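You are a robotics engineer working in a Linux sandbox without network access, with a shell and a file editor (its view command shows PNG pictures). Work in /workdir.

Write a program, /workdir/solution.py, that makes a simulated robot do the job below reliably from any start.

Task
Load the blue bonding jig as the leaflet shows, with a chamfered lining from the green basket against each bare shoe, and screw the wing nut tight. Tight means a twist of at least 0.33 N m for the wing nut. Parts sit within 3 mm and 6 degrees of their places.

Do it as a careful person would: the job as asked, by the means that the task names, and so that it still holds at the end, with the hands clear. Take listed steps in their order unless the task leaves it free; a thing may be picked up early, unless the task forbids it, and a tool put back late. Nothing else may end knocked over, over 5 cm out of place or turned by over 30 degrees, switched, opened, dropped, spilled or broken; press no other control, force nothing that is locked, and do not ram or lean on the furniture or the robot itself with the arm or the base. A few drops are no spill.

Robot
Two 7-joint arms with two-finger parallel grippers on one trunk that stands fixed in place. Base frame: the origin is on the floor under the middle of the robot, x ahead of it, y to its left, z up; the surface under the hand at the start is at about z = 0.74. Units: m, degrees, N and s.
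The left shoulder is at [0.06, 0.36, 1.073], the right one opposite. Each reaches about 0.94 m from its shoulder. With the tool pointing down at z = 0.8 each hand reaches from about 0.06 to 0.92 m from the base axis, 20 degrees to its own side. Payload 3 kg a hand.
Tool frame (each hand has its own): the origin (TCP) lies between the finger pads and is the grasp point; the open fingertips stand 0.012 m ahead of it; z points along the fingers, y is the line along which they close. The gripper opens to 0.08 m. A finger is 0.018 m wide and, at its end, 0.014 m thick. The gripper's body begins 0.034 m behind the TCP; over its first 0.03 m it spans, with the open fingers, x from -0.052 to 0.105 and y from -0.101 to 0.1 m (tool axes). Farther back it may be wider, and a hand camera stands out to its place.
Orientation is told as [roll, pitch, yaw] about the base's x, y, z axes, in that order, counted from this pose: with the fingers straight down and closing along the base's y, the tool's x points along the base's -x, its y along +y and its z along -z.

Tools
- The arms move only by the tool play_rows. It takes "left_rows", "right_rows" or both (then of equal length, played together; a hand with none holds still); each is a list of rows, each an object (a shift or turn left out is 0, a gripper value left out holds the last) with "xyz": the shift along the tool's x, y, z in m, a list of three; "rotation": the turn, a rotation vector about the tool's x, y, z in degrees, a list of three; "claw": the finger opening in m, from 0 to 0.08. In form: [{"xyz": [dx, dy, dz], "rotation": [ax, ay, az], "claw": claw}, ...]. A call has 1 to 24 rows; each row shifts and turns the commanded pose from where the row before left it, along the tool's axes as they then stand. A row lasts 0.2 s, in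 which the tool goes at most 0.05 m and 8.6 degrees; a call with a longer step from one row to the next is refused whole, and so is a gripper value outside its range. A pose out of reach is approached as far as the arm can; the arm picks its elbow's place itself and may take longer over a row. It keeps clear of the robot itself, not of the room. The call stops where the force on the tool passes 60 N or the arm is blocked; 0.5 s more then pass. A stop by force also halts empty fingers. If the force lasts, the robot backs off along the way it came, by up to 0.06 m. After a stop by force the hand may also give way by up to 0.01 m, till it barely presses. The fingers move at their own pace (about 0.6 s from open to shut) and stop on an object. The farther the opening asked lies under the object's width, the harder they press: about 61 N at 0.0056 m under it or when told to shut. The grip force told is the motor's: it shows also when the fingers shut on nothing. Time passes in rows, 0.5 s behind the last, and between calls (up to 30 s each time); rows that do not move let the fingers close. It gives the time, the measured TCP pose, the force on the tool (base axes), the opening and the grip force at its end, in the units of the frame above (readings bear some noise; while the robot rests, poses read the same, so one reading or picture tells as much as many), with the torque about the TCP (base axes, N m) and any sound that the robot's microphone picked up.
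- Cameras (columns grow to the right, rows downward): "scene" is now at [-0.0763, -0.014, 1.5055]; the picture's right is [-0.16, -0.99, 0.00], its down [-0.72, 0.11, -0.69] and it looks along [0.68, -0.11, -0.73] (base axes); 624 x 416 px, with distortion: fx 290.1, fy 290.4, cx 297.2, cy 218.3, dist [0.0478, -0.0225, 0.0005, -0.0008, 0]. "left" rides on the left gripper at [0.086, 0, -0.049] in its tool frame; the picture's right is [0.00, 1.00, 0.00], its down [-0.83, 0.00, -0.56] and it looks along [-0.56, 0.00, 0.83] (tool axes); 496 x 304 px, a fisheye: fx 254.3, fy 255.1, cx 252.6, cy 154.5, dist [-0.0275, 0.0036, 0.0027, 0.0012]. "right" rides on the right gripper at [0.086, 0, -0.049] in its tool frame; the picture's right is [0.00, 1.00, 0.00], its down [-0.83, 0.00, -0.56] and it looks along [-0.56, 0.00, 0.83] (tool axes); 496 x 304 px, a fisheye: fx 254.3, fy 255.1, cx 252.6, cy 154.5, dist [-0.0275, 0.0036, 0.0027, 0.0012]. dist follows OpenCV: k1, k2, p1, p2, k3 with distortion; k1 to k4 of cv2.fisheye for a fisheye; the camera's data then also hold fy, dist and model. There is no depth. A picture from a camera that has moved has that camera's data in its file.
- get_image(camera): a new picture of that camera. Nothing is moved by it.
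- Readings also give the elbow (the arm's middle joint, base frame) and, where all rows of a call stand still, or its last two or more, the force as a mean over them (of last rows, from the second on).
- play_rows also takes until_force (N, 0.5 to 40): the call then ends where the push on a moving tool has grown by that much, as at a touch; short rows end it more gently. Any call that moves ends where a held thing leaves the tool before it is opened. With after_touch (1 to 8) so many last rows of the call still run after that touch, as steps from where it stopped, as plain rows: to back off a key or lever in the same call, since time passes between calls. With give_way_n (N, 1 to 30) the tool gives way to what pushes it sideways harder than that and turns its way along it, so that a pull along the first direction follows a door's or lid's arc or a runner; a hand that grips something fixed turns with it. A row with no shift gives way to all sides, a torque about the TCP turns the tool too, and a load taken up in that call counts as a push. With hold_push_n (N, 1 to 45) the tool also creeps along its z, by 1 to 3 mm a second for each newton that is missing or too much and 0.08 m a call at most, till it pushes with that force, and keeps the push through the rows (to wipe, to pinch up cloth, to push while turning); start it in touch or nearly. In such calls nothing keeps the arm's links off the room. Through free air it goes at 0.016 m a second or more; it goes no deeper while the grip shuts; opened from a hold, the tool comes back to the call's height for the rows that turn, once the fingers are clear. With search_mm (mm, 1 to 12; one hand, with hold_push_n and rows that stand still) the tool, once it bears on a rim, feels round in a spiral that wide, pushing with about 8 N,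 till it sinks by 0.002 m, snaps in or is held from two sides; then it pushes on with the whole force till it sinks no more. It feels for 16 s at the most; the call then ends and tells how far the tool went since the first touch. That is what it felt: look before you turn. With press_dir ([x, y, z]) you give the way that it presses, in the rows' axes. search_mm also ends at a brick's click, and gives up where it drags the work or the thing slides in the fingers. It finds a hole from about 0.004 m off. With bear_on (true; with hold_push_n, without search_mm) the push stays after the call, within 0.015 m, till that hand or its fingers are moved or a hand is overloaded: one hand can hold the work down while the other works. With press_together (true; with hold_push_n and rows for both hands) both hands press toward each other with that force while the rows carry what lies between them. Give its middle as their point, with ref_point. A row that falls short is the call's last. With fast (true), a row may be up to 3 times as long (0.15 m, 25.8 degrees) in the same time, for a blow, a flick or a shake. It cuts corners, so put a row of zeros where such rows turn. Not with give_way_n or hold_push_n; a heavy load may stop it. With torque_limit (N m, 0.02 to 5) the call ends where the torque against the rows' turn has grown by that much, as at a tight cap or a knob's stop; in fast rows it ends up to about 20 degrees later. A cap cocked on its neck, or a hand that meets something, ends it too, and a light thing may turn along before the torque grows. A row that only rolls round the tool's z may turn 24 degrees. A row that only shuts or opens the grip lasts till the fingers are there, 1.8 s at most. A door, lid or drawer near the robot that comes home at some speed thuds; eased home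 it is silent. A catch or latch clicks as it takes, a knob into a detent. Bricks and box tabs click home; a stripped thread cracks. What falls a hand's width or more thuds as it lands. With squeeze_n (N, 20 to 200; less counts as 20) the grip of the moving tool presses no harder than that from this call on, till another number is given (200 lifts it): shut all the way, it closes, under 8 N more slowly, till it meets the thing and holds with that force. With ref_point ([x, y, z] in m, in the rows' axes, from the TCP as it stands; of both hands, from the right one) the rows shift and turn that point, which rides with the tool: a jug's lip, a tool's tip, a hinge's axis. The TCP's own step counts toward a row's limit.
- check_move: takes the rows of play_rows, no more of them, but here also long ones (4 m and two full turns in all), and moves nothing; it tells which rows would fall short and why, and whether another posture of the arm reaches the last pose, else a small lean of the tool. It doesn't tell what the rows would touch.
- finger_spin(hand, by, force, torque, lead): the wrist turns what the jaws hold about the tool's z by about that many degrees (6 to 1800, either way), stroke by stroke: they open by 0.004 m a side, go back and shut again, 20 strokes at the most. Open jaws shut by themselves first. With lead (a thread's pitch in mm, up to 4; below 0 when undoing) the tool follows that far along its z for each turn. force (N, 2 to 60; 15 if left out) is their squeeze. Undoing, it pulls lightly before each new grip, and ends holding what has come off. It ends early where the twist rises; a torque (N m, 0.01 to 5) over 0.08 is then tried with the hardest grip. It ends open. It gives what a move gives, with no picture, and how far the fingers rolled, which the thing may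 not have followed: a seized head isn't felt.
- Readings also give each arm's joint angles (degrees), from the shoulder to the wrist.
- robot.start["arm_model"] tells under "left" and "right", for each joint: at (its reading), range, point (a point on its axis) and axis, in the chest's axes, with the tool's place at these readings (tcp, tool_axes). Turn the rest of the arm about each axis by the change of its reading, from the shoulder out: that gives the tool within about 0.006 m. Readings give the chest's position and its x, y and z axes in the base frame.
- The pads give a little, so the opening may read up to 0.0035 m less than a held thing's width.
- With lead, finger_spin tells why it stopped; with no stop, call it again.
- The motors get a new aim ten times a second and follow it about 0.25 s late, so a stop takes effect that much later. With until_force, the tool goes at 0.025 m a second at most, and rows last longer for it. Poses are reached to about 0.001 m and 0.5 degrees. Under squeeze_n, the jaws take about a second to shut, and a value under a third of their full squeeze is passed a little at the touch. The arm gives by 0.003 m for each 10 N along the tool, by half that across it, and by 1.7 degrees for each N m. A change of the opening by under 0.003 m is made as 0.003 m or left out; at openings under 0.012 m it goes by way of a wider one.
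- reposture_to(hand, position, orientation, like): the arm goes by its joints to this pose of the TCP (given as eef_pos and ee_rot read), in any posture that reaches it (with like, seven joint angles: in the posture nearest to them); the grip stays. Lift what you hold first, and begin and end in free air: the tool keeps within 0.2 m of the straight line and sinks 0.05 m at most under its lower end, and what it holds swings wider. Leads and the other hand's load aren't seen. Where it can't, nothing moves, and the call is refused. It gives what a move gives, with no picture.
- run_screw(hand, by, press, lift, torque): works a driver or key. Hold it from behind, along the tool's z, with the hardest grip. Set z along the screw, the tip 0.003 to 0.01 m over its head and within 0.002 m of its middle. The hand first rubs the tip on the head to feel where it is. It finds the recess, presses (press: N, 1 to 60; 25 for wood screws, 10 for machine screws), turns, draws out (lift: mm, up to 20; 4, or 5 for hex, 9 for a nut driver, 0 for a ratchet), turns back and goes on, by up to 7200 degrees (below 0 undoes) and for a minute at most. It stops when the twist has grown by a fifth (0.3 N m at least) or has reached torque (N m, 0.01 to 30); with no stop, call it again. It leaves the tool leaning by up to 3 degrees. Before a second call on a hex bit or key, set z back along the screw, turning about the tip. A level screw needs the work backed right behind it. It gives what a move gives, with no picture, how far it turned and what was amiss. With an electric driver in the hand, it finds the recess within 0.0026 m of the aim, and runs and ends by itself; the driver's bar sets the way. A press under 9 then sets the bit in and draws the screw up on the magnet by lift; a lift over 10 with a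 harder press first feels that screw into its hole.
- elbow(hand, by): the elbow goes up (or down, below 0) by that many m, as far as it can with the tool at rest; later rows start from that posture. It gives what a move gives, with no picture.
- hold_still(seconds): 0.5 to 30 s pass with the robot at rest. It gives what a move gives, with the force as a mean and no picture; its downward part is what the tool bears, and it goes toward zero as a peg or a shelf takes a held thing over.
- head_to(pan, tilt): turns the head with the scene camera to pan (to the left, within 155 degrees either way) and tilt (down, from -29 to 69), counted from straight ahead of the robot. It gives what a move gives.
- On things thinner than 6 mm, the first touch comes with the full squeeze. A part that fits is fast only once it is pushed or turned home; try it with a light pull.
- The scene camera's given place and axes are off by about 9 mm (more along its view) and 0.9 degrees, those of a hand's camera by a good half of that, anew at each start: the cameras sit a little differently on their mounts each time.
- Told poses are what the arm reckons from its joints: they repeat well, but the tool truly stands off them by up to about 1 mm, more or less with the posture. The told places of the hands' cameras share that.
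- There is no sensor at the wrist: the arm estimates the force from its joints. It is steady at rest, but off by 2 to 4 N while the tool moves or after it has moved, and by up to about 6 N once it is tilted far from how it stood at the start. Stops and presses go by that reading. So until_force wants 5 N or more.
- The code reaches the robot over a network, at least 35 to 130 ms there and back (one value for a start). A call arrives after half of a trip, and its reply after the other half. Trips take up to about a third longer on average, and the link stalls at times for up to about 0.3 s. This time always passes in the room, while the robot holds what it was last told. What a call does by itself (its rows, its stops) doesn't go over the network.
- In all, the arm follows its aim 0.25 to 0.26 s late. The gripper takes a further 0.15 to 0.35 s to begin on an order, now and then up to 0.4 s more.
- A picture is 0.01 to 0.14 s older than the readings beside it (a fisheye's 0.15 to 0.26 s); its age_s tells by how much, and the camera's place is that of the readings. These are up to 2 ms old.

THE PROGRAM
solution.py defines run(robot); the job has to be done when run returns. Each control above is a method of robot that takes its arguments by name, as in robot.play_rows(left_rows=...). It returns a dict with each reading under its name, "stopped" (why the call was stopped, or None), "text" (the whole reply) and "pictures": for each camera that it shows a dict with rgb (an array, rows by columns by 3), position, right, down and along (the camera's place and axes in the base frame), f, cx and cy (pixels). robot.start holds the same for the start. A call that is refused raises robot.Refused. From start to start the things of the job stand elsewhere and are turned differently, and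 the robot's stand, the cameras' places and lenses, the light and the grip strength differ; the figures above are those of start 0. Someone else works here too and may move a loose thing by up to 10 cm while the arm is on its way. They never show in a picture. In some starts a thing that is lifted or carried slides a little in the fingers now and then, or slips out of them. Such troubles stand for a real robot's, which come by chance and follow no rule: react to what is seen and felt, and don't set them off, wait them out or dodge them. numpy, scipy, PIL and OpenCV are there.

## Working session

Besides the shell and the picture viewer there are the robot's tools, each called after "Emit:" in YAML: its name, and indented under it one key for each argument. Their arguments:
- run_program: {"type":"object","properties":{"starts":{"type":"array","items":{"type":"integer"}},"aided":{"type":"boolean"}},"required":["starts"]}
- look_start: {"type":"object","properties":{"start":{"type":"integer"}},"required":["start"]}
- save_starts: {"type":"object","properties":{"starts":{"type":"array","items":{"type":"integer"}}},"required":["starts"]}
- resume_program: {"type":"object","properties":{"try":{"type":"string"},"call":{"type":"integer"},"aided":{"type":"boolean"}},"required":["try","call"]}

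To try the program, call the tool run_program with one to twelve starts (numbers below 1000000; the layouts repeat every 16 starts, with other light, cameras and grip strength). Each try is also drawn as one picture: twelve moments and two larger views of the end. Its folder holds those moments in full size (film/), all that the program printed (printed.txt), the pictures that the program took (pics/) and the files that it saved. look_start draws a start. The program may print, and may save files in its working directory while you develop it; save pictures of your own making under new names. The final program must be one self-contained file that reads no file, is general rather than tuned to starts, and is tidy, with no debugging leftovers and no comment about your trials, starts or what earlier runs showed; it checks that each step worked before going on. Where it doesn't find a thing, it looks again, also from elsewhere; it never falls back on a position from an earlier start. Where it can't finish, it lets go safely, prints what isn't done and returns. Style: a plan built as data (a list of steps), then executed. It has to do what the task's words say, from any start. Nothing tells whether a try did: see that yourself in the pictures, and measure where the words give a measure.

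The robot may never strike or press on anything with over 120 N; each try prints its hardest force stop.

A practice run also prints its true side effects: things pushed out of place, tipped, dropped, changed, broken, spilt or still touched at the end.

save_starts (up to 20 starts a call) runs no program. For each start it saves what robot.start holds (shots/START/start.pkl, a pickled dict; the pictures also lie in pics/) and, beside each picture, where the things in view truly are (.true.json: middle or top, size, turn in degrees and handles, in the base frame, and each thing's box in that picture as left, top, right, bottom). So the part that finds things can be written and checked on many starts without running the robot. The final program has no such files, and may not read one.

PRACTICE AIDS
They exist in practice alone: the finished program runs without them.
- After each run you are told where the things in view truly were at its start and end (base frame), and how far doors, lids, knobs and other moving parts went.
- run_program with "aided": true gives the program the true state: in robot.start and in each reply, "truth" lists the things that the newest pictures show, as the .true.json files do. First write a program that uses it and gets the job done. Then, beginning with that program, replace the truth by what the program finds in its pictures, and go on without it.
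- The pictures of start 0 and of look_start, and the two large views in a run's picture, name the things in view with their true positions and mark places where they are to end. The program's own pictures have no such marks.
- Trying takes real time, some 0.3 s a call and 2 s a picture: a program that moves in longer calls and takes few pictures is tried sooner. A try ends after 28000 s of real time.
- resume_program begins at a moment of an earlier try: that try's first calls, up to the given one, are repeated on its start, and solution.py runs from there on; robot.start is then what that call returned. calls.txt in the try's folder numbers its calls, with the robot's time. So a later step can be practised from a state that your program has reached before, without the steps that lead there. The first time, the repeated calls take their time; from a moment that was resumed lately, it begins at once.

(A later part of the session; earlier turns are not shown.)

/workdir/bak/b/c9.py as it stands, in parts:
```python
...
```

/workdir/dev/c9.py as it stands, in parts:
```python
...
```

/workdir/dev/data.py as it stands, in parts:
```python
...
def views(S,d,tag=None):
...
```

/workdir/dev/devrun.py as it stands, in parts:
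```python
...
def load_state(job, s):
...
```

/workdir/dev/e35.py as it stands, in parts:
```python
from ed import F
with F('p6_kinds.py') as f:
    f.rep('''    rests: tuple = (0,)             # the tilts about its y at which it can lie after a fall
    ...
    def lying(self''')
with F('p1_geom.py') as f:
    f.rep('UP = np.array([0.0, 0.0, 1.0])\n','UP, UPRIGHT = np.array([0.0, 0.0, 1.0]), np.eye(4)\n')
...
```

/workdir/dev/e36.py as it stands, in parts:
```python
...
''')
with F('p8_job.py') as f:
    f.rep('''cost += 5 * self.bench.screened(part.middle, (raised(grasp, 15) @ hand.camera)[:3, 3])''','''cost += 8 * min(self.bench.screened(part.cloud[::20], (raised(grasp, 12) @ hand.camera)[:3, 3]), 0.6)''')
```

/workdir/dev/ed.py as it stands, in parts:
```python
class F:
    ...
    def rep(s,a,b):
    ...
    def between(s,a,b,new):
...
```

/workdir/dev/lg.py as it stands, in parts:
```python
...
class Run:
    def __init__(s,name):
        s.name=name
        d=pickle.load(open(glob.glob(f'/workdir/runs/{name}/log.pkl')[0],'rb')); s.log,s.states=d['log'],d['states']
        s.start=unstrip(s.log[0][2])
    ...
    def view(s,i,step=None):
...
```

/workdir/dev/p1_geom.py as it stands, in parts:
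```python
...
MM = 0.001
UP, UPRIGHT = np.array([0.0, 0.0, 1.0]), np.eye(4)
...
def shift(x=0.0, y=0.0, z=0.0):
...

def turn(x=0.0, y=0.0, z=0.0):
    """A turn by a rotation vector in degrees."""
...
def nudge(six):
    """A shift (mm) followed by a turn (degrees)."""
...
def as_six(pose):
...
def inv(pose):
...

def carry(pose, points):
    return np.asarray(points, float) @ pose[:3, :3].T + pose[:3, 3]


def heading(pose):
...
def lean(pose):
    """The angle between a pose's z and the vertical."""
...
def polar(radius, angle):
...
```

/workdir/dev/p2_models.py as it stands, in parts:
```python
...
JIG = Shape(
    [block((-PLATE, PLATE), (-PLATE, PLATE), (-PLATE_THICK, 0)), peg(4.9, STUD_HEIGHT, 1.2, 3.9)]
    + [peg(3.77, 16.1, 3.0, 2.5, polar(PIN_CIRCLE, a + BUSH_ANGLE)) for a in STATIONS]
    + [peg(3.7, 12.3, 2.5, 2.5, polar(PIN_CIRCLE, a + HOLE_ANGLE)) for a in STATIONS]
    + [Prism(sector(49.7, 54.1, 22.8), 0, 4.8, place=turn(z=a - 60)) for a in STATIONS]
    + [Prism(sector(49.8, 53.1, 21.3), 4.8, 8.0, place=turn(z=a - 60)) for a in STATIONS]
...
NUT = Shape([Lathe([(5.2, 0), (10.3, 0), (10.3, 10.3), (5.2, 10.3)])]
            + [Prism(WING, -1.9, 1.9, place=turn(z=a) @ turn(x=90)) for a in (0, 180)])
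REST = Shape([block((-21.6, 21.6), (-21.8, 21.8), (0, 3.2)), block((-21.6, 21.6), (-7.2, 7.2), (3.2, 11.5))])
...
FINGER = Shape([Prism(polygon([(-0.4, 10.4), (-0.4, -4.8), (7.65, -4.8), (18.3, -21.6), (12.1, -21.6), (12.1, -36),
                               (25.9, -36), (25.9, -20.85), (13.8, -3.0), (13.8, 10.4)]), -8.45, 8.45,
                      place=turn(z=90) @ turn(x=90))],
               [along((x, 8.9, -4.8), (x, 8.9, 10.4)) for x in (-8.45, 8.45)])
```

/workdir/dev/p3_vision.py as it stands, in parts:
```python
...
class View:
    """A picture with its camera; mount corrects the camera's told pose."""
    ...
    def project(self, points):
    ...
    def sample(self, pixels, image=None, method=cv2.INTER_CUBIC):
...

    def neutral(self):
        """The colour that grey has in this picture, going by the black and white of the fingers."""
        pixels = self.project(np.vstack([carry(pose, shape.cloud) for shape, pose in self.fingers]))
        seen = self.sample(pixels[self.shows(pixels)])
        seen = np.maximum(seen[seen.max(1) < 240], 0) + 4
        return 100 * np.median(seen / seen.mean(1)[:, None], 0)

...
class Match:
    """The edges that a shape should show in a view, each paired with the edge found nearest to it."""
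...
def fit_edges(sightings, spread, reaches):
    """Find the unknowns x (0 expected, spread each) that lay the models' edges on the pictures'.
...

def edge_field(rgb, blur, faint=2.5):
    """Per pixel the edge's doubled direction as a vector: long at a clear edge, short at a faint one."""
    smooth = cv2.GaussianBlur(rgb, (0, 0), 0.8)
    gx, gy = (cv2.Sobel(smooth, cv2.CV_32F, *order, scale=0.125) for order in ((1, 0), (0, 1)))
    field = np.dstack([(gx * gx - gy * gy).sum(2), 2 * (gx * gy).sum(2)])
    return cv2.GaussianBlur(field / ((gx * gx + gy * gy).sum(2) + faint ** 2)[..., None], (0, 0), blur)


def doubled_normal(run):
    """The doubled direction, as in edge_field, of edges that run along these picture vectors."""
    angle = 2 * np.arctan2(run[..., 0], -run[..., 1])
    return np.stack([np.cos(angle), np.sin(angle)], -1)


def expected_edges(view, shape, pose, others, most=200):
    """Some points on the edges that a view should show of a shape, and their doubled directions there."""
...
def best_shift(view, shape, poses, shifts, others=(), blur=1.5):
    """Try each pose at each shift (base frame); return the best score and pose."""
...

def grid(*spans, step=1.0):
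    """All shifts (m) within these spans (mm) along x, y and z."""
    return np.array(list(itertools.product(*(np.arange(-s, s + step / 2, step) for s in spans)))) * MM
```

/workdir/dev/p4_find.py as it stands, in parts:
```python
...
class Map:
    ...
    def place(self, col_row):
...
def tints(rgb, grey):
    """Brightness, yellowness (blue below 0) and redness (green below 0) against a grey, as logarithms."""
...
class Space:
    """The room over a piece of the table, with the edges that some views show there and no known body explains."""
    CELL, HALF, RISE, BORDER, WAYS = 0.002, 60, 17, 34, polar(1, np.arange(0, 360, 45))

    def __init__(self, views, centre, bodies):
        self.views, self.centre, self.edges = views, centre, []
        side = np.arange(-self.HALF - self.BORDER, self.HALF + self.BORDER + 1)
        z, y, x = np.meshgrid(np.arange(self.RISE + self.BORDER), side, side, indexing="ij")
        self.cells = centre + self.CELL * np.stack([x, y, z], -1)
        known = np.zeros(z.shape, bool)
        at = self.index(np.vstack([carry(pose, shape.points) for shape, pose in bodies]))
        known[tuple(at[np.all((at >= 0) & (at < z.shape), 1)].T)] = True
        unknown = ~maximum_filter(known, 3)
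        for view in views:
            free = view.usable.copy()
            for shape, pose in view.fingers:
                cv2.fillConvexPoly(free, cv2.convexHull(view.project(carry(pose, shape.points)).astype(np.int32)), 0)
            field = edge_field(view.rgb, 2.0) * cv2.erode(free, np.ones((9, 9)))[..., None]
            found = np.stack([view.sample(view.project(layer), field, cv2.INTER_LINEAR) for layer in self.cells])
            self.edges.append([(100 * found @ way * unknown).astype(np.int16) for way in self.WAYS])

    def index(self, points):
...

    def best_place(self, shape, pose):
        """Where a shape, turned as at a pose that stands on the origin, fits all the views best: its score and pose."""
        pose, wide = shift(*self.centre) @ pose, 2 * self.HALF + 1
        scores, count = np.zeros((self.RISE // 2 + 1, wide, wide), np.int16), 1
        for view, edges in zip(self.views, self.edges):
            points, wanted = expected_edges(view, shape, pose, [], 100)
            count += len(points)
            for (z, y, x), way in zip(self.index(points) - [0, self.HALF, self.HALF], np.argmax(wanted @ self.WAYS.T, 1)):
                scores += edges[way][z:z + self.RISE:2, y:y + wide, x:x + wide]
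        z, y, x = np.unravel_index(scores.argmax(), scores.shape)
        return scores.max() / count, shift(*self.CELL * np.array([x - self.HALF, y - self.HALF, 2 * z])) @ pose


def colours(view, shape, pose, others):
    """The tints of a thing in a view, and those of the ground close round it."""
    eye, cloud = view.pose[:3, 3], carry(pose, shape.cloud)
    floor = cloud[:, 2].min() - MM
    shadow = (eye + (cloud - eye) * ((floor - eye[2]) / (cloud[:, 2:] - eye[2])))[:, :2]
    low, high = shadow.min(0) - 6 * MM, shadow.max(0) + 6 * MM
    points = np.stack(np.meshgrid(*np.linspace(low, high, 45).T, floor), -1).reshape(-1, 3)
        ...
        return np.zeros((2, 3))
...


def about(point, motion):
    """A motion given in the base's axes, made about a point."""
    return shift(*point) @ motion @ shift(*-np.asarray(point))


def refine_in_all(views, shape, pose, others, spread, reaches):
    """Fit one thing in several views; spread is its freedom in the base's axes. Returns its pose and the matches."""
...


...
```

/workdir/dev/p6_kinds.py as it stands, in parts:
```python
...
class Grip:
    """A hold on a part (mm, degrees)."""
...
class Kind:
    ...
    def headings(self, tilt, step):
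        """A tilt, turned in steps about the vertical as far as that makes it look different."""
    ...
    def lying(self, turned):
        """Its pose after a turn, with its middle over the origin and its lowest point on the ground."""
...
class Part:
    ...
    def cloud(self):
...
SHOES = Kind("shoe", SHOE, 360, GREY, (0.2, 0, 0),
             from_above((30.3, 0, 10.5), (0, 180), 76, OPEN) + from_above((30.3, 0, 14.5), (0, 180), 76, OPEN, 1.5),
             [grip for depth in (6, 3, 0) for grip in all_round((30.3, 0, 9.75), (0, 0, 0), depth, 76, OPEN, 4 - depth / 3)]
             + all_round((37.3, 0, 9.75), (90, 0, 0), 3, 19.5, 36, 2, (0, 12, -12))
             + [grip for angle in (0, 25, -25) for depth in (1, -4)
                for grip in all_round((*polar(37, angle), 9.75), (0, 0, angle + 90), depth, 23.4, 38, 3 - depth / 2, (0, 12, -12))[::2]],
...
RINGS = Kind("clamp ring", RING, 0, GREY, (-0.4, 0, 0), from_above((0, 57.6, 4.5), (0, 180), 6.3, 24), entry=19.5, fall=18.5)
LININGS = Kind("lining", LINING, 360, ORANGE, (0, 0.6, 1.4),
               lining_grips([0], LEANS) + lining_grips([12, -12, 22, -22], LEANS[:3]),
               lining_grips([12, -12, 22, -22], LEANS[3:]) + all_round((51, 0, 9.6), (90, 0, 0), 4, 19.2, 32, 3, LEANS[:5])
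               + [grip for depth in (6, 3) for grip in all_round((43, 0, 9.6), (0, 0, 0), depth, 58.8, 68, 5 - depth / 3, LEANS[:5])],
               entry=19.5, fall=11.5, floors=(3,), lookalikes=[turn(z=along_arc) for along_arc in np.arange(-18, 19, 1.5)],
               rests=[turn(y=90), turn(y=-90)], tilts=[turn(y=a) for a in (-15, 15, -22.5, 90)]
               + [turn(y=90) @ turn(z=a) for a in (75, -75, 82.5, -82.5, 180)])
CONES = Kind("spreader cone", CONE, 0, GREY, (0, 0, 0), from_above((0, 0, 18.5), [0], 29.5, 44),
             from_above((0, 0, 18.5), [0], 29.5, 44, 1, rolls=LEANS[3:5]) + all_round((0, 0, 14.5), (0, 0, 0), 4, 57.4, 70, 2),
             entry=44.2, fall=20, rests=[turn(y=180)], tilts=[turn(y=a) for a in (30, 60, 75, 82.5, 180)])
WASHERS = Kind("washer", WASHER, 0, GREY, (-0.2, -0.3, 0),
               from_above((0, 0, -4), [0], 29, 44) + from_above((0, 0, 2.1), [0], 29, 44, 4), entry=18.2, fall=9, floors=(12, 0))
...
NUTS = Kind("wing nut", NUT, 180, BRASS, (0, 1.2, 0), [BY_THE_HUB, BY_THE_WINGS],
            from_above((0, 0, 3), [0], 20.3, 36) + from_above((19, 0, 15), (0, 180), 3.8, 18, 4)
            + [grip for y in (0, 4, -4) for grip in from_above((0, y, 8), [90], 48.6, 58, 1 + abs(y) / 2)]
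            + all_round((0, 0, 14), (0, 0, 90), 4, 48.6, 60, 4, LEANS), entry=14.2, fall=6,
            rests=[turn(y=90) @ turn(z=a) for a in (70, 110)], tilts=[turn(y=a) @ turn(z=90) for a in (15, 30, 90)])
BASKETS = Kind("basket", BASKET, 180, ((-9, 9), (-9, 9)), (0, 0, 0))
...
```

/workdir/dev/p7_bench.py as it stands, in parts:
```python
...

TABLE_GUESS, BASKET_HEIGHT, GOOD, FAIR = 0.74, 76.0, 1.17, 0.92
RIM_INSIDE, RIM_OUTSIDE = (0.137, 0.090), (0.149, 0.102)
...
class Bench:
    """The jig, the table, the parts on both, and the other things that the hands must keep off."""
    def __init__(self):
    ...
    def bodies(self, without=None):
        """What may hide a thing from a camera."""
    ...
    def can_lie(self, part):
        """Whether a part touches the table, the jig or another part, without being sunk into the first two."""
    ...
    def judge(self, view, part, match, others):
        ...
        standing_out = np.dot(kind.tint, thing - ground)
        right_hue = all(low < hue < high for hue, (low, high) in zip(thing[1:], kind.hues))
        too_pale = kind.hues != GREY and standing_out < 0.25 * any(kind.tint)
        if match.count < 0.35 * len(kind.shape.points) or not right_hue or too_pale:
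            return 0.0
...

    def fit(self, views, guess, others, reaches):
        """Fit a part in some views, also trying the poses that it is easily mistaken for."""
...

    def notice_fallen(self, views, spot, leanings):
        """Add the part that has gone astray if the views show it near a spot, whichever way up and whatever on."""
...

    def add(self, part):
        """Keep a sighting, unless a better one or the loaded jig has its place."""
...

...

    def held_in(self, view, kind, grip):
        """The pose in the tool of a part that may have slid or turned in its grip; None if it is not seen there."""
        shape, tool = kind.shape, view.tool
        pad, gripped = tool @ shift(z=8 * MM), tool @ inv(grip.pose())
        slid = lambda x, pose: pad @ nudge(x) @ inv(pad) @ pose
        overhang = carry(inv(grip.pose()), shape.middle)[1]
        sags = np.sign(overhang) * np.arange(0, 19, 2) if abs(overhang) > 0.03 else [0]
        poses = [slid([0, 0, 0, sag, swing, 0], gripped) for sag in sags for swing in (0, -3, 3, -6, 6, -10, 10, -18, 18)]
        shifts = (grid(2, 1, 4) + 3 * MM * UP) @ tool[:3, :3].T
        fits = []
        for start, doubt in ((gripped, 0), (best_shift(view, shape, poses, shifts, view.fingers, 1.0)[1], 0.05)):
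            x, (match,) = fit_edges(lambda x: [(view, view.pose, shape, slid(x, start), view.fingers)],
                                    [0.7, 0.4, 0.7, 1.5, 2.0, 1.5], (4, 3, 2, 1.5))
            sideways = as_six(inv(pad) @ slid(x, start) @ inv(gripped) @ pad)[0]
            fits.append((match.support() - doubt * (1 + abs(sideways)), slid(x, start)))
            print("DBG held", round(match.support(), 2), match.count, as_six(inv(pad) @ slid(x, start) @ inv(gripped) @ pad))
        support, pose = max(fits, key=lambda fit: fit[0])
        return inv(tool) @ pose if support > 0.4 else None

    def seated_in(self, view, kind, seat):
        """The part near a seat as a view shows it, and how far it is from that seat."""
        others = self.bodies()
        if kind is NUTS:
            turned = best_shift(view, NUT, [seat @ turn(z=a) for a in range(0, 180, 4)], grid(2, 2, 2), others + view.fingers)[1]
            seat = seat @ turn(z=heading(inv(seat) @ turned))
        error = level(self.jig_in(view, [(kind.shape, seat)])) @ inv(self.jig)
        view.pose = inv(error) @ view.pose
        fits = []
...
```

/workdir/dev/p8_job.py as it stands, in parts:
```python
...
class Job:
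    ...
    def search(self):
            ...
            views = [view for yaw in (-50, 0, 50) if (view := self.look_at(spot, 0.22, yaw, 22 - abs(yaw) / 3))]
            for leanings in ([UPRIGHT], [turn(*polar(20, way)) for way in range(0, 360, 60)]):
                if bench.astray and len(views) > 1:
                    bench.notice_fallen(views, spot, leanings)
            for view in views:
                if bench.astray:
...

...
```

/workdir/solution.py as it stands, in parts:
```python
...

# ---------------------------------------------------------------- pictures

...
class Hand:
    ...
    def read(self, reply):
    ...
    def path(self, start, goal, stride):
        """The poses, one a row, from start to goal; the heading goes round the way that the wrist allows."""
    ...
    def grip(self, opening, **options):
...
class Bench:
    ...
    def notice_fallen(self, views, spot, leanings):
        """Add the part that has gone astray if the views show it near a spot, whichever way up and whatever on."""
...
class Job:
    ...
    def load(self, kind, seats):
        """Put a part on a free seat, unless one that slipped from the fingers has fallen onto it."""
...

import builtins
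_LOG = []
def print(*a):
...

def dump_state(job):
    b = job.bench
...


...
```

View /workdir/v/a.png

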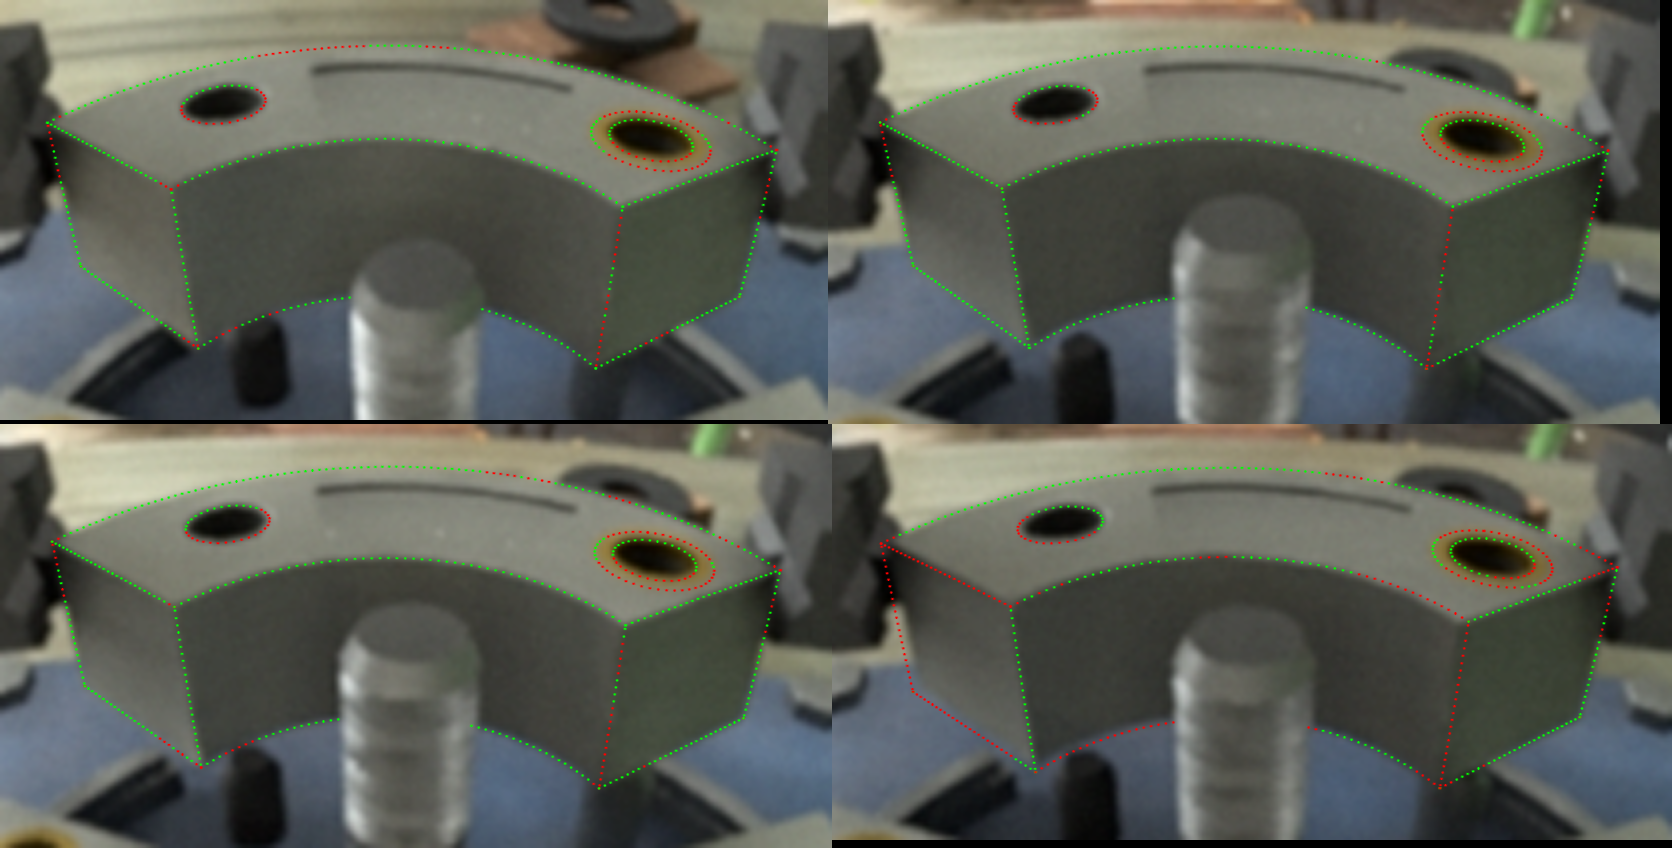

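```bash
cd /workdir/dev && mkdir -p cases && cat > replay.py <<'E'
"""replay.py RUN...: rerun a run's own program on its logged replies and store the inputs of held_in / notice_fallen."""
import sys,pickle,os,glob,copy
def replay(name):
    out=f'/workdir/dev/cases/{name}.pkl'
    if os.path.exists(out): return
    src=open(f'/workdir/runs/{name}/solution.py').read()
    import types
    mod=types.ModuleType('sol'); sys.modules['sol']=mod; g=mod.__dict__; exec(src,g)
    if g['RESUME']: return
    log=pickle.load(open(f'/workdir/runs/{name}/log.pkl','rb'))['log']
    class Robot:
        class Refused(Exception): pass
        n=0; start=g['unstrip'](log[0][2])
        def __getattr__(s,what):
            def call(**kw):
                s.n+=1; assert log[s.n][0]==what,(s.n,what,log[s.n][0]); return g['unstrip'](log[s.n][2])
            return call
    robot=Robot(); cases=dict(held=[],fallen=[]); jobs=[]
    look,held,fallen,init=g['Hand'].look,g['Bench'].held_in,g['Bench'].notice_fallen,g['Job'].__init__
    def init2(s,r): init(s,r); jobs.append(s)
    def look2(s):
        v=look(s); v.rec=dict(i=robot.n,pic=log[robot.n][2]['pictures'][s.side],mount=s.mount,tool=v.tool,opening=s.opening,truth=log[robot.n][2].get('truth')); return v
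    def held2(s,view,kind,grip):
        r=held(s,view,kind,grip); cases['held'].append((view.rec,kind.name,(grip.tips,grip.width,grip.opening),r,g['dump_state'](jobs[0]))); return r
    def fallen2(s,views,spot,*a):
        if not cases['fallen'] or cases['fallen'][-1][0][0]['i']!=views[0].rec['i']: cases['fallen'].append(([v.rec for v in views],spot,g['dump_state'](jobs[0])))
        return fallen(s,views,spot,*a)
    g['Hand'].look,g['Bench'].held_in,g['Bench'].notice_fallen,g['Job'].__init__=look2,held2,fallen2,init2
    os.makedirs(f'/tmp/rp{os.getpid()}',exist_ok=True); os.chdir(f'/tmp/rp{os.getpid()}')
    g['builtins']=types.SimpleNamespace(print=lambda *a:None)
    g['run'](robot)
    print(name,robot.n,len(log)-1,g['_LOG'][-1][:60],len(cases['held']),len(cases['fallen']),flush=True)
    pickle.dump(cases,open(out,'wb'))
for n in sys.argv[1:]: replay(n)
E
export OMP_NUM_THREADS=1 OPENBLAS_NUM_THREADS=1
(python replay.py 030_start{39,40,41,42,44,45,46,47,48} 029_start{5,2} > /tmp/r1.txt 2>&1 &) ; (python replay.py 030_start43 029_start{32,38} > /tmp/r2.txt 2>&1 &) ; sleep 420; cat /tmp/r1.txt /tmp/r2.txt; grep -n "best_shift" p*.py | cut -c1-170
```

```text
030_start39 377 377 ALL DONE 12 4
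030_start40 425 425 ALL DONE 12 13
030_start41 265 265 ALL DONE 10 0
030_start42 346 346 ALL DONE 11 2
p3_vision.py:184:def best_shift(view, shape, poses, shifts, others=(), blur=1.5):
p4_find.py:199:        pose = best_shift(view, JIG, poses, grid(24, 24, 0, step=2), others + view.fingers, blur=2)[1]
p7_bench.py:134:        outline = best_shift(view, kind.shape, [part.pose], np.zeros((1, 3)), [*others, *view.fingers], 1.0)[0]
p7_bench.py:153:        pose = best_shift(view, guess.kind.shape, [about(guess.middle, turn(z=a)) @ guess.pose for a in turns],
p7_bench.py:211:        pose = best_shift(view, REST, poses, grid(4, 4, 0, step=2), others + view.fingers)[1]
p7_bench.py:262:        for start, doubt in ((gripped, 0), (best_shift(view, shape, poses, shifts, view.fingers, 1.0)[1], 0.05)):
p7_bench.py:275:            turned = best_shift(view, NUT, [seat @ turn(z=a) for a in range(0, 180, 4)], grid(2, 2, 2), others + view.fingers)[1]
p7_bench.py:280:        for start in (seat, best_shift(view, kind.shape, [seat], grid(4, 4, 6) + 5 * MM * UP, others + view.fingers, 1.0)[1]):
```

```bash
cd /workdir/dev && mkdir -p ../bak/c && cp p*.py ../bak/c/ && sed -n 1,60p p4_find.py; cat /tmp/r1.txt /tmp/r2.txt
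```

```text
# ---------------------------------------------------------------- finding things

class Map:
    """A square of cells on the table, rows along the base's y and columns along its x."""

    def __init__(self, centre, half, cell):
        self.cell = cell
        steps = np.arange(-round(half / cell), round(half / cell) + 1) * cell
        self.xy = np.stack(np.meshgrid(centre[0] + steps, centre[1] + steps), -1)

    def picture(self, view, height):
        """The view laid on a level plane, and where it shows that plane."""
        pixels = view.project(np.dstack([self.xy, np.full(self.xy.shape[:2], height)]))
        return view.sample(pixels, method=cv2.INTER_LINEAR), view.shows(pixels)

    def place(self, col_row):
        return self.xy[0, 0] + np.asarray(col_row, float) * self.cell


def tints(rgb, grey):
    """Brightness, yellowness (blue below 0) and redness (green below 0) against a grey, as logarithms."""
    r, g, b = np.moveaxis(np.log((np.maximum(rgb, 0) + 4) / (grey + 4)), -1, 0)
    return np.stack([(r + g + b) / 3, (r + g) / 2 - b, r - g], -1)


def tinted_map(view, area, height):
    image, shown = area.picture(view, height)
    image = cv2.GaussianBlur(image, (0, 0), 1.2)
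    return tints(image, np.median(image[shown], 0) if shown.any() else 1.0) * shown[..., None]


def find_blue_plate(view, area, height):
    """The pose of the largest filled square of blue (its heading modulo 90 degrees), or None."""
    light, yellow, red = np.moveaxis(tinted_map(view, area, height), -1, 0)
    blue = np.clip(-yellow - red / 2 - np.abs(red) / 2, -0.1, 0.45).astype(np.float32)
    size = round(1.6 * PLATE * MM / area.cell)
    filled = cv2.blur(blue, (size, size))
    row, col = np.unravel_index(filled.argmax(), filled.shape)
    if filled[row, col] < 0.1:
        return None
    mask = cv2.morphologyEx((blue > 0.55 * filled[row, col]).astype(np.uint8), cv2.MORPH_OPEN, np.ones((3, 3)))
    mask[np.linalg.norm(area.xy - area.xy[row, col], axis=2) > 0.13] = 0
    mask = cv2.morphologyEx(mask, cv2.MORPH_CLOSE, np.ones((size // 6, size // 6)))
    outlines = cv2.findContours(mask, cv2.RETR_EXTERNAL, cv2.CHAIN_APPROX_NONE)[0]
    if not outlines:
        return None
    middle, sides, angle = cv2.minAreaRect(max(outlines, key=cv2.contourArea))
    if not all(0.12 < side * area.cell < 0.18 for side in sides):
        return None
    return shift(*area.place(middle), height) @ turn(z=wrap(angle, 90))


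def find_boards(view, area, table, beyond):
    """Clouds of points for the white boards that lean back behind the work."""
    light, yellow, red = np.moveaxis(tinted_map(view, area, table), -1, 0)
    white = ((light > 0.5) & (np.abs(yellow) < 0.25) & (np.abs(red) < 0.17)).astype(np.uint8)
    white = cv2.morphologyEx(white, cv2.MORPH_OPEN, np.ones((7, 7)))
    white = cv2.morphologyEx(white, cv2.MORPH_CLOSE, np.ones((19, 19)))
030_start39 377 377 ALL DONE 12 4
030_start40 425 425 ALL DONE 12 13
030_start41 265 265 ALL DONE 10 0
030_start42 346 346 ALL DONE 11 2
```

```bash
cd /workdir/dev && cat > e37.py <<'E'
from ed import F
with F('p3_vision.py') as f:
    f.between('def best_shift(','def grid(','''def best_shift(views, shape, poses, shifts, others=(), blur=1.0):
    """Try each pose at each shift (base frame); return the best score and pose."""
    best = -1.0, poses[0]
    for pose in poses:
        scores, count = np.zeros(len(shifts)), 0
        for view in views:
            points, wanted = expected_edges(view, shape, pose, [*others, *view.fingers])
            if len(points) >= 8:
                found = view.sample(view.project(points + shifts[:, None]), view.edges(blur), cv2.INTER_LINEAR)
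                scores, count = scores + np.einsum("spk,pk->s", found, wanted), count + len(points)
        if count and scores.max() / count > best[0]:
            best = scores.max() / count, shift(*shifts[scores.argmax()]) @ pose
    return best


def best_turn(views, shape, pose, steps, shifts, others):
    """For each of the steps (degrees), turn and shift a pose the way that fits best."""
    for step in steps:
        poses = [pose @ about(shape.middle, turn(*step * axis)) for axis in (np.zeros(3), *np.eye(3), *-np.eye(3))]
        pose = best_shift(views, shape, poses, shifts, others)[1]
    return pose


''')
    f.between('def edge_field(','def doubled_normal(','')
    f.rep('as in edge_field, of','as in View.edges, of')
    f.rep('''    def neutral(self):''','''    def edges(self, blur, faint=2.5):
        """Per pixel the edge's doubled direction as a vector: long at a clear edge, short at a faint one."""
        if blur not in self.fields:
            smooth = cv2.GaussianBlur(self.rgb, (0, 0), 0.8)
            gx, gy = (cv2.Sobel(smooth, cv2.CV_32F, *order, scale=0.125) for order in ((1, 0), (0, 1)))
            field = np.dstack([(gx * gx - gy * gy).sum(2), 2 * (gx * gy).sum(2)])
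            field /= ((gx * gx + gy * gy).sum(2) + faint ** 2)[..., None]
            self.fields[blur] = cv2.GaussianBlur(field, (0, 0), blur) * self.usable[..., None]
        return self.fields[blur]

    def neutral(self):''')
with F('p4_find.py') as f:
    f.between('def about(','def refine_in_all','')
    f.rep('''with the edges that some views show there and no known body explains."""''','''with the edges of a hue that some views show there and no known body explains."""''')
    f.rep('def __init__(self, views, centre, bodies):','def __init__(self, views, centre, bodies, hues):')
    f.rep('''            field = edge_field(view.rgb, 2.0) * cv2.erode(free, np.ones((9, 9)))[..., None]
''','''            hued = has_hue(tints(cv2.GaussianBlur(view.rgb, (0, 0), 1.0), view.neutral()), hues).astype(np.uint8)
            field = view.edges(2.0) * (cv2.erode(free, np.ones((9, 9))) & cv2.dilate(hued, np.ones((9, 9))))[..., None]
''')
    f.between('    def best_place(','def colours(','''    def best_places(self, shape, pose, count):
        """Where a shape, turned as at a pose that stands on the origin, fits all the views best: scores and poses."""
        pose, wide = shift(*self.centre) @ pose, 2 * self.HALF + 1
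        scores, tried = np.zeros((self.RISE // 2 + 1, wide, wide), np.int16), 1
        for view, edges in zip(self.views, self.edges):
            points, wanted = expected_edges(view, shape, pose, [], 100)
            tried += len(points)
            for (z, y, x), way in zip(self.index(points) - [0, self.HALF, self.HALF], np.argmax(wanted @ self.WAYS.T, 1)):
                scores += edges[way][z:z + self.RISE:2, y:y + wide, x:x + wide]
        for _ in range(count):
            z, y, x = np.unravel_index(scores.argmax(), scores.shape)
            yield scores.max() / tried, shift(*self.CELL * np.array([x - self.HALF, y - self.HALF, 2 * z])) @ pose
            scores[:, max(y - 6, 0):y + 7, max(x - 6, 0):x + 7] = 0


''')
    f.rep('''def tinted_map(''','''def has_hue(tint, hues):
    """Whether the yellowness and the redness lie within these ranges."""
    low, high = np.transpose(hues)
    return np.all((low < tint[..., 1:]) & (tint[..., 1:] < high), -1)


def tinted_map(''')
with F('p1_geom.py') as f:
    f.rep('def carry(','''def about(point, motion):
    """A motion given in the base's axes, made about a point."""
    return shift(*point) @ motion @ shift(*-np.asarray(point))


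def carry(''')
with F('p4_find.py') as f:
    f.rep('best_shift(view, JIG, poses, grid(24, 24, 0, step=2), others + view.fingers, blur=2)','best_shift([view], JIG, poses, grid(24, 24, 0, step=2), others, blur=2.0)')
with F('p7_bench.py') as f:
    f.rep('best_shift(view, kind.shape, [part.pose], np.zeros((1, 3)), [*others, *view.fingers], 1.0)','best_shift([view], kind.shape, [part.pose], np.zeros((1, 3)), others)')
    f.rep('''best_shift(view, guess.kind.shape, [about(guess.middle, turn(z=a)) @ guess.pose for a in turns],
                          grid(span, span, 0, step=span / 8), [*others, *view.fingers], 1.0)''','''best_shift([view], guess.kind.shape, [about(guess.middle, turn(z=a)) @ guess.pose for a in turns],
                          grid(span, span, 0, step=span / 8), others)''')
    f.rep('best_shift(view, REST, poses, grid(4, 4, 0, step=2), others + view.fingers)','best_shift([view], REST, poses, grid(4, 4, 0, step=2), others, blur=1.5)')
    f.rep('best_shift(view, NUT, [seat @ turn(z=a) for a in range(0, 180, 4)], grid(2, 2, 2), others + view.fingers)','best_shift([view], NUT, [seat @ turn(z=a) for a in range(0, 180, 4)], grid(2, 2, 2), others, blur=1.5)')
    f.rep('best_shift(view, kind.shape, [seat], grid(4, 4, 6) + 5 * MM * UP, others + view.fingers, 1.0)','best_shift([view], kind.shape, [seat], grid(4, 4, 6) + 5 * MM * UP, others)')
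    f.rep('''        right_hue = all(low < hue < high for hue, (low, high) in zip(thing[1:], kind.hues))
''','')
    f.rep('not right_hue or','not has_hue(thing, kind.hues) or')
    f.between('    def held_in(','    def seated_in(','''    def held_in(self, view, kind, grip):
        """The pose in the tool of a part that may have slid or turned in its grip; None if it is not seen there."""
        shape, tool, others = kind.shape, view.tool, self.bodies()
        pad, gripped = tool @ shift(z=8 * MM), tool @ inv(grip.pose())
        slid = lambda x, pose: pad @ nudge(x) @ inv(pad) @ pose

        def fitted(start, doubt):
            x, (match,) = fit_edges(lambda x: [(view, view.pose, shape, slid(x, start), others + view.fingers)],
                                    [0.7, 0.4, 0.7, 1.5, 2.0, 1.5], (4, 3, 2, 1.5))
            sideways = as_six(inv(pad) @ slid(x, start) @ inv(gripped) @ pad)[0]
            print("DBG held", round(match.support(), 2), match.count, as_six(inv(pad) @ slid(x, start) @ inv(gripped) @ pad))
            return match.support() - doubt * (1 + abs(sideways)), slid(x, start)

        overhang = carry(inv(grip.pose()), shape.middle)[1]
        sags = np.sign(overhang) * np.arange(0, 19, 2) if abs(overhang) > 0.03 else [0]
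        fits = [fitted(gripped, 0)]
        for twist in (0, 4, -4, 8, -8):
            poses = [slid([0, 0, 0, sag, swing, twist], gripped) for sag in sags for swing in (0, -3, 3, -6, 6, -10, 10, -18, 18)]
            pose = best_shift([view], shape, poses, (grid(2, 1, 4) + 3 * MM * UP) @ tool[:3, :3].T, others)[1]
            fits.append(fitted(pose, 0.05))
            if max(support for support, _ in fits) > 0.7:
                break
            fits.append(fitted(best_turn([view], shape, pose, (4, 3, 2, 1), grid(1, 1, 1) @ tool[:3, :3].T, others), 0.05))
        support, pose = max(fits, key=lambda fit: fit[0])
        return inv(tool) @ pose if support > 0.4 else None

''')
    f.between('    def notice_fallen(','    def add(','''    def notice_fallen(self, views, spot):
        """Add the part that has gone astray if the views show it near a spot, whichever way up and whatever on."""
        kind, others, found = self.astray.kind, self.bodies(), []
        space, quality = Space(views, spot, others, kind.hues), lambda part: part.quality

        def try_at(pose):
            part = self.fit(views, Part(kind, pose, tumbled=True), others, (4, 3, 2, 1.5))
            if all(np.linalg.norm(part.middle - p.middle) > 0.012 for p in self.placed + self.loose if p.kind is kind):
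                found.append(part)

        for leanings in ([UPRIGHT], *([turn(*polar(angle, way)) for way in range(0, 360, 60)] for angle in (18, 38))):
            first = len(found)
            for tilt in (UPRIGHT, *kind.rests):
                poses = [kind.lying(turned) for leaning in leanings for turned in kind.headings(leaning @ tilt, 10)]
                places = [place for pose in poses for place in space.best_places(kind.shape, pose, 4 if len(poses) == 1 else 1)]
                for _, pose in sorted(places, key=lambda place: -place[0])[:4]:
                    try_at(pose)
            for part in sorted(found[first:], key=quality)[-2:]:
                if 0.5 < part.quality < SURE:
                    try_at(best_turn(views, *part.body, (12, 8, 8, 5, 5, 3), grid(3, 3, 3, step=1.5), others))
            part = max(filter(self.can_lie, found), key=quality, default=None)
            print("DBG fallen", *(f"{p.quality:.2f} {(p.middle / MM).round()} {lean(p.pose):.0f}{'' if self.can_lie(p) else '!'};" for p in sorted(found, key=lambda p: -p.quality)[:3]))
            if part and part.quality > SURE:
                break
        if part and part.quality > GOOD:
            if np.ptp(part.cloud[:, 2]) < np.ptp(kind.shape.cloud[:, 2]) + 2 * MM and part.cloud[:, 2].min() < self.table + 2 * MM and lean(part.pose) < 4:
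                part = Part(kind, shift(*part.pose[:2, 3], self.table) @ turn(z=heading(part.pose)), part.quality)
            self.add(part)

''')
    f.rep('GOOD, FAIR = 0.74, 76.0, 1.17, 0.92','SURE, GOOD, FAIR = 0.74, 76.0, 1.45, 1.17, 0.92')
with F('p8_job.py') as f:
    f.rep('''            for leanings in ([UPRIGHT], [turn(*polar(20, way)) for way in range(0, 360, 60)]):
                if bench.astray and len(views) > 1:
                    bench.notice_fallen(views, spot, leanings)
''','''            if len(views) > 1:
                bench.notice_fallen(views, spot)
''')
with F('p6_kinds.py') as f:
    f.rep('rests=[turn(y=90) @ turn(z=a) for a in (70, 110)], tilts=[turn(y=a) @ turn(z=90) for a in (15, 30, 90)])',
          'rests=[turn(y=a) @ turn(z=b) for a, b in ((125, 90), (90, 70), (90, 110))],\n            tilts=[turn(y=a) @ turn(z=90) for a in (15, 30, 40, 90, 125)])')
    f.rep('(75, -75, 82.5, -82.5, 180)','(75, -75, 90, -90, 97.5, -97.5, 180)')
E
python e37.py; cat /tmp/r1.txt /tmp/r2.txt; sed -n 1,75p p1_geom.py
```

```text
030_start39 377 377 ALL DONE 12 4
030_start40 425 425 ALL DONE 12 13
030_start41 265 265 ALL DONE 10 0
030_start42 346 346 ALL DONE 11 2
import itertools
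from contextlib import suppress
from dataclasses import dataclass, replace

import cv2
import numpy as np
from scipy.ndimage import maximum_filter, uniform_filter1d
from scipy.optimize import least_squares
from scipy.spatial import cKDTree
from scipy.spatial.transform import Rotation

MM = 0.001
UP, UPRIGHT = np.array([0.0, 0.0, 1.0]), np.eye(4)


# ---------------------------------------------------------------- poses (4 x 4 matrices)

def shift(x=0.0, y=0.0, z=0.0):
    pose = np.eye(4)
    pose[:3, 3] = x, y, z
    return pose


def turn(x=0.0, y=0.0, z=0.0):
    """A turn by a rotation vector in degrees."""
    pose = np.eye(4)
    pose[:3, :3] = Rotation.from_rotvec([x, y, z], degrees=True).as_matrix()
    return pose


def nudge(six):
    """A shift (mm) followed by a turn (degrees)."""
    return shift(*np.multiply(six[:3], MM)) @ turn(*six[3:])


def as_six(pose):
    return np.r_[pose[:3, 3] / MM, Rotation.from_matrix(pose[:3, :3]).as_rotvec(degrees=True)]


def inv(pose):
    out = np.eye(4)
    out[:3, :3] = pose[:3, :3].T
    out[:3, 3] = -pose[:3, :3].T @ pose[:3, 3]
    return out


def about(point, motion):
    """A motion given in the base's axes, made about a point."""
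    return shift(*point) @ motion @ shift(*-np.asarray(point))


def carry(pose, points):
    return np.asarray(points, float) @ pose[:3, :3].T + pose[:3, 3]


def heading(pose):
    return np.degrees(np.arctan2(pose[1, 0], pose[0, 0]))


def lean(pose):
    """The angle between a pose's z and the vertical."""
    return np.degrees(np.arccos(np.clip(pose[2, 2], -1, 1)))


def wrap(angle, period=360.0):
    return (angle + period / 2) % period - period / 2


def polar(radius, angle):
    angle = np.radians(angle)
    return np.stack([radius * np.cos(angle), radius * np.sin(angle)], -1)


# ---------------------------------------------------------------- solids (dimensions in mm)
```

```bash
ps aux | grep replay | head; free -m; cat /tmp/r1.txt /tmp/r2.txt
```

```text
agent     4703  0.0  0.0   4320  2676 ?        S    10:32   0:00 grep replay
               total        used        free      shared  buff/cache   available
Mem:            3984        1285        2451          13         478        2699
Swap:              0           0           0
030_start39 377 377 ALL DONE 12 4
030_start40 425 425 ALL DONE 12 13
030_start41 265 265 ALL DONE 10 0
030_start42 346 346 ALL DONE 11 2
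```

```bash
cd /workdir/dev && cat > cs.py <<'E'
exec(open('/workdir/dev/c9.py').read().split("r=Run(")[0])
K={k.name:k for k in (SHOES,RINGS,LININGS,CONES,WASHERS,NUTS,BASKETS)}
def mkview(rec):
    p=dict(rec['pic']); p['rgb']=cv2.imdecode(p['rgb'],-1); v=View(p,rec['mount']); v.tool=rec['tool']; v.i=rec['i']
    v.fingers=[(FINGER,v.tool@turn(z=s)@shift(y=rec['opening']*MM/2)) for s in (0,180)]; return v
def mkbench(s):
    class J: bench=Bench(); hands=[]
    load_state(J,s); return J.bench
def cases(what,pat='*'):
    for f in sorted(glob.glob(f'/workdir/dev/cases/{pat}.pkl')):
        for c in pickle.load(open(f,'rb'))[what]: yield f.split('/')[-1][:-4],c
E
cat > c35.py <<'E'
exec(open('cs.py').read())
n=0;t=time.time(); sup={}
for name,(rec,kind,g,old,state) in cases('held',sys.argv[1]):
    v,b,k=mkview(rec),mkbench(state),K[kind]; grip=Grip(*g,0,(0,))
    new=b.held_in(v,k,grip); n+=1
    S=lambda h: 0 if h is None else round(Match(v,v.pose,k.shape,v.tool@h,b.bodies()+v.fingers,2.0).support(),2)
    X=lambda h: None if h is None else as_six(shift(z=-8*MM)@h@grip.pose()@shift(z=8*MM)).round(1)
    sup.setdefault(kind,[]).append(S(new))
    if old is None or new is None or np.abs(X(old)-X(new)).max()>0.7 or S(new)<0.6: print(name,rec['i'],kind,S(old),X(old),'->',S(new),X(new))
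print(n,time.time()-t,{k:np.percentile(v,[0,10,50]) for k,v in sup.items()})
E
cat > c36.py <<'E'
exec(open('cs.py').read())
last=None; ims=[]
for name,(recs,spot,state) in cases('fallen',sys.argv[1]):
    key=(name,state['astray'][1].tobytes())
    if len(sys.argv)>2:
        if str(recs[0]['i']) not in sys.argv[2:]: continue
    elif key==last: continue
    last=key
    b=mkbench(state); vs=[mkview(r) for r in recs]; k=b.astray.kind; lines=[]
    dv.print=lambda *a: lines.append(' '.join(map(str,a[1:3])))
    t=time.time(); b.notice_fallen(vs,spot)
    tr={(tuple(x['centre']),x['tilt']) for r in recs for x in r['truth'] or [] if k.name.split()[-1]==x['name'].split()[-1] and np.linalg.norm(x['centre']-spot)<0.15}
    print(name,recs[0]['i'],k.name,round(time.time()-t),'s',' | '.join(lines).replace('  ',' '),tr if len(tr)==1 else '',flush=True)
E
sleep 500; cat /tmp/r1.txt /tmp/r2.txt
```

```text
030_start39 377 377 ALL DONE 12 4
030_start40 425 425 ALL DONE 12 13
030_start41 265 265 ALL DONE 10 0
030_start42 346 346 ALL DONE 11 2
030_start44 311 311 ALL DONE 12 2
030_start45 300 300 ALL DONE 11 1
030_start46 286 286 ALL DONE 12 1
030_start47 306 306 ALL DONE 11 1
030_start48 277 277 ALL DONE 10 0
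030_start43 571 571 NOT DONE start the wing nut on its thread 18 26
```

```bash
cd /workdir/dev; export OMP_NUM_THREADS=1 OPENBLAS_NUM_THREADS=1; timeout 570 python c35.py '030*'; cat /tmp/r1.txt /tmp/r2.txt | wc -l
```

```text
030_start39 175 lining 0.59 [ -2.1  -0.9   5.9   1.  -17.8   0.4] -> 0.96 [ -3.3  -0.3   8.    4.3 -10.6   0.2]
030_start40 208 clamp ring 0 None -> 0 None
030_start40 211 clamp ring 0 None -> 0 None
030_start43 71 shoe 0.56 [ 1.7 -0.2  0.8 -0.8  7.   0.9] -> 0.85 [-0.2 -0.2  2.   0.2  6.1  4.3]
030_start43 73 shoe 0.59 [ 1.7 -0.1  0.8 -0.7  7.1  1.2] -> 0.86 [-0.4 -0.1  2.1  0.4  6.3  4.9]
030_start43 79 shoe 0.59 [ 1.7 -0.1  0.8 -0.7  7.3  1.2] -> 0.85 [-0.2 -0.2  2.   0.1  6.9  4.4]
030_start43 85 shoe 0.57 [ 1.8 -0.1  0.5 -1.   8.5  0.8] -> 0.86 [-0.6 -0.   2.2  0.3  7.2  5.1]
030_start43 91 shoe 0.42 [ 0.2  0.2  0.4 -1.1  0.7  1.1] -> 0.85 [-0.4 -0.1  2.   0.1  7.7  4.9]
030_start43 93 shoe 0 None -> 0.84 [-0.2 -0.1  1.8  0.   7.6  4.7]
030_start43 96 shoe 0 None -> 0.86 [-0.9  0.   2.5  0.2  9.4  8.2]
030_start43 186 lining 0.6 [-0.7 -0.2 -0.8  0.1  1.6  0.6] -> 0.85 [ 0.2 -0.1  0.7 -0.2  3.3  2.4]
030_start43 431 wing nut 0.45 [-0.1 -0.3  0.2 -0.1  0.2  0.2] -> 0.57 [ -1.3   0.1   2.1  -5.8 -21.   -9.7]
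030_start44 128 lining 0.56 [-0.8  0.  -0.6  0.6 -0.3  0.5] -> 0.86 [ 0.2 -0.3 -1.1  0.1  0.9  2.1]
030_start44 159 lining 0.62 [-2.3  0.8  1.9 -0.1  4.2  0.3] -> 0.81 [ 0.  -0.2 -1.2 -0.5  0.6  3.1]
030_start44 161 lining 0.61 [-2.4  0.8  1.8 -0.1  3.8  0.4] -> 0.83 [-0.7 -0.2 -0.  -0.5  1.5  3.3]
030_start44 239 wing nut 0.6 [ 0.3  0.   0.1  0.4  0.4 -1. ] -> 0.79 [ 0.7 -0.2 -0.  -2.6 -0.5 -4.9]
030_start45 101 clamp ring 0.7 [-1.8 -0.1 -0.5 -2.6 -0.2 -0.1] -> 0.7 [ 0.  -0.  -0.3 -2.2 -0.3 -1.8]
030_start46 141 lining 0.6 [-0.4 -0.1 -0.3  0.7  0.6  0.6] -> 0.85 [ 1.3 -0.1 -1.1  0.4  3.4  1.6]
030_start47 82 clamp ring 0.74 [-1.9  0.1 -1.4 -0.1  0.  -0.3] -> 0.77 [-2.1  0.2  1.8  1.9  0.4 -0.9]
030_start47 211 wing nut 0.68 [-0.  -0.  -0.2  0.2 -1.5  0.6] -> 0.79 [-1.1  0.3  0.3  2.1 -0.   3.2]
030_start48 89 clamp ring 0.82 [-1.9  0.3 -0.6 -2.   0.9 -0.3] -> 0.81 [ 1.5  0.3  0.2 -1.2  0.8 -3.7]
030_start48 129 lining 0.76 [-0.9 -0.  -1.   1.2  0.6  1.3] -> 0.95 [ 0.6 -0.  -1.3  0.7  1.4  2.3]
119 167.87013459205627 {'shoe': array([0.81, 0.85, 0.89]), 'clamp ring': array([0.  , 0.07, 0.79]), 'lining': array([0.71, 0.73, 0.85]), 'spreader cone': array([0.78, 0.81, 0.83]), 'washer': array([0.61, 0.75, 0.87]), 'wing nut': array([0.57, 0.68, 0.79])}
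10
```

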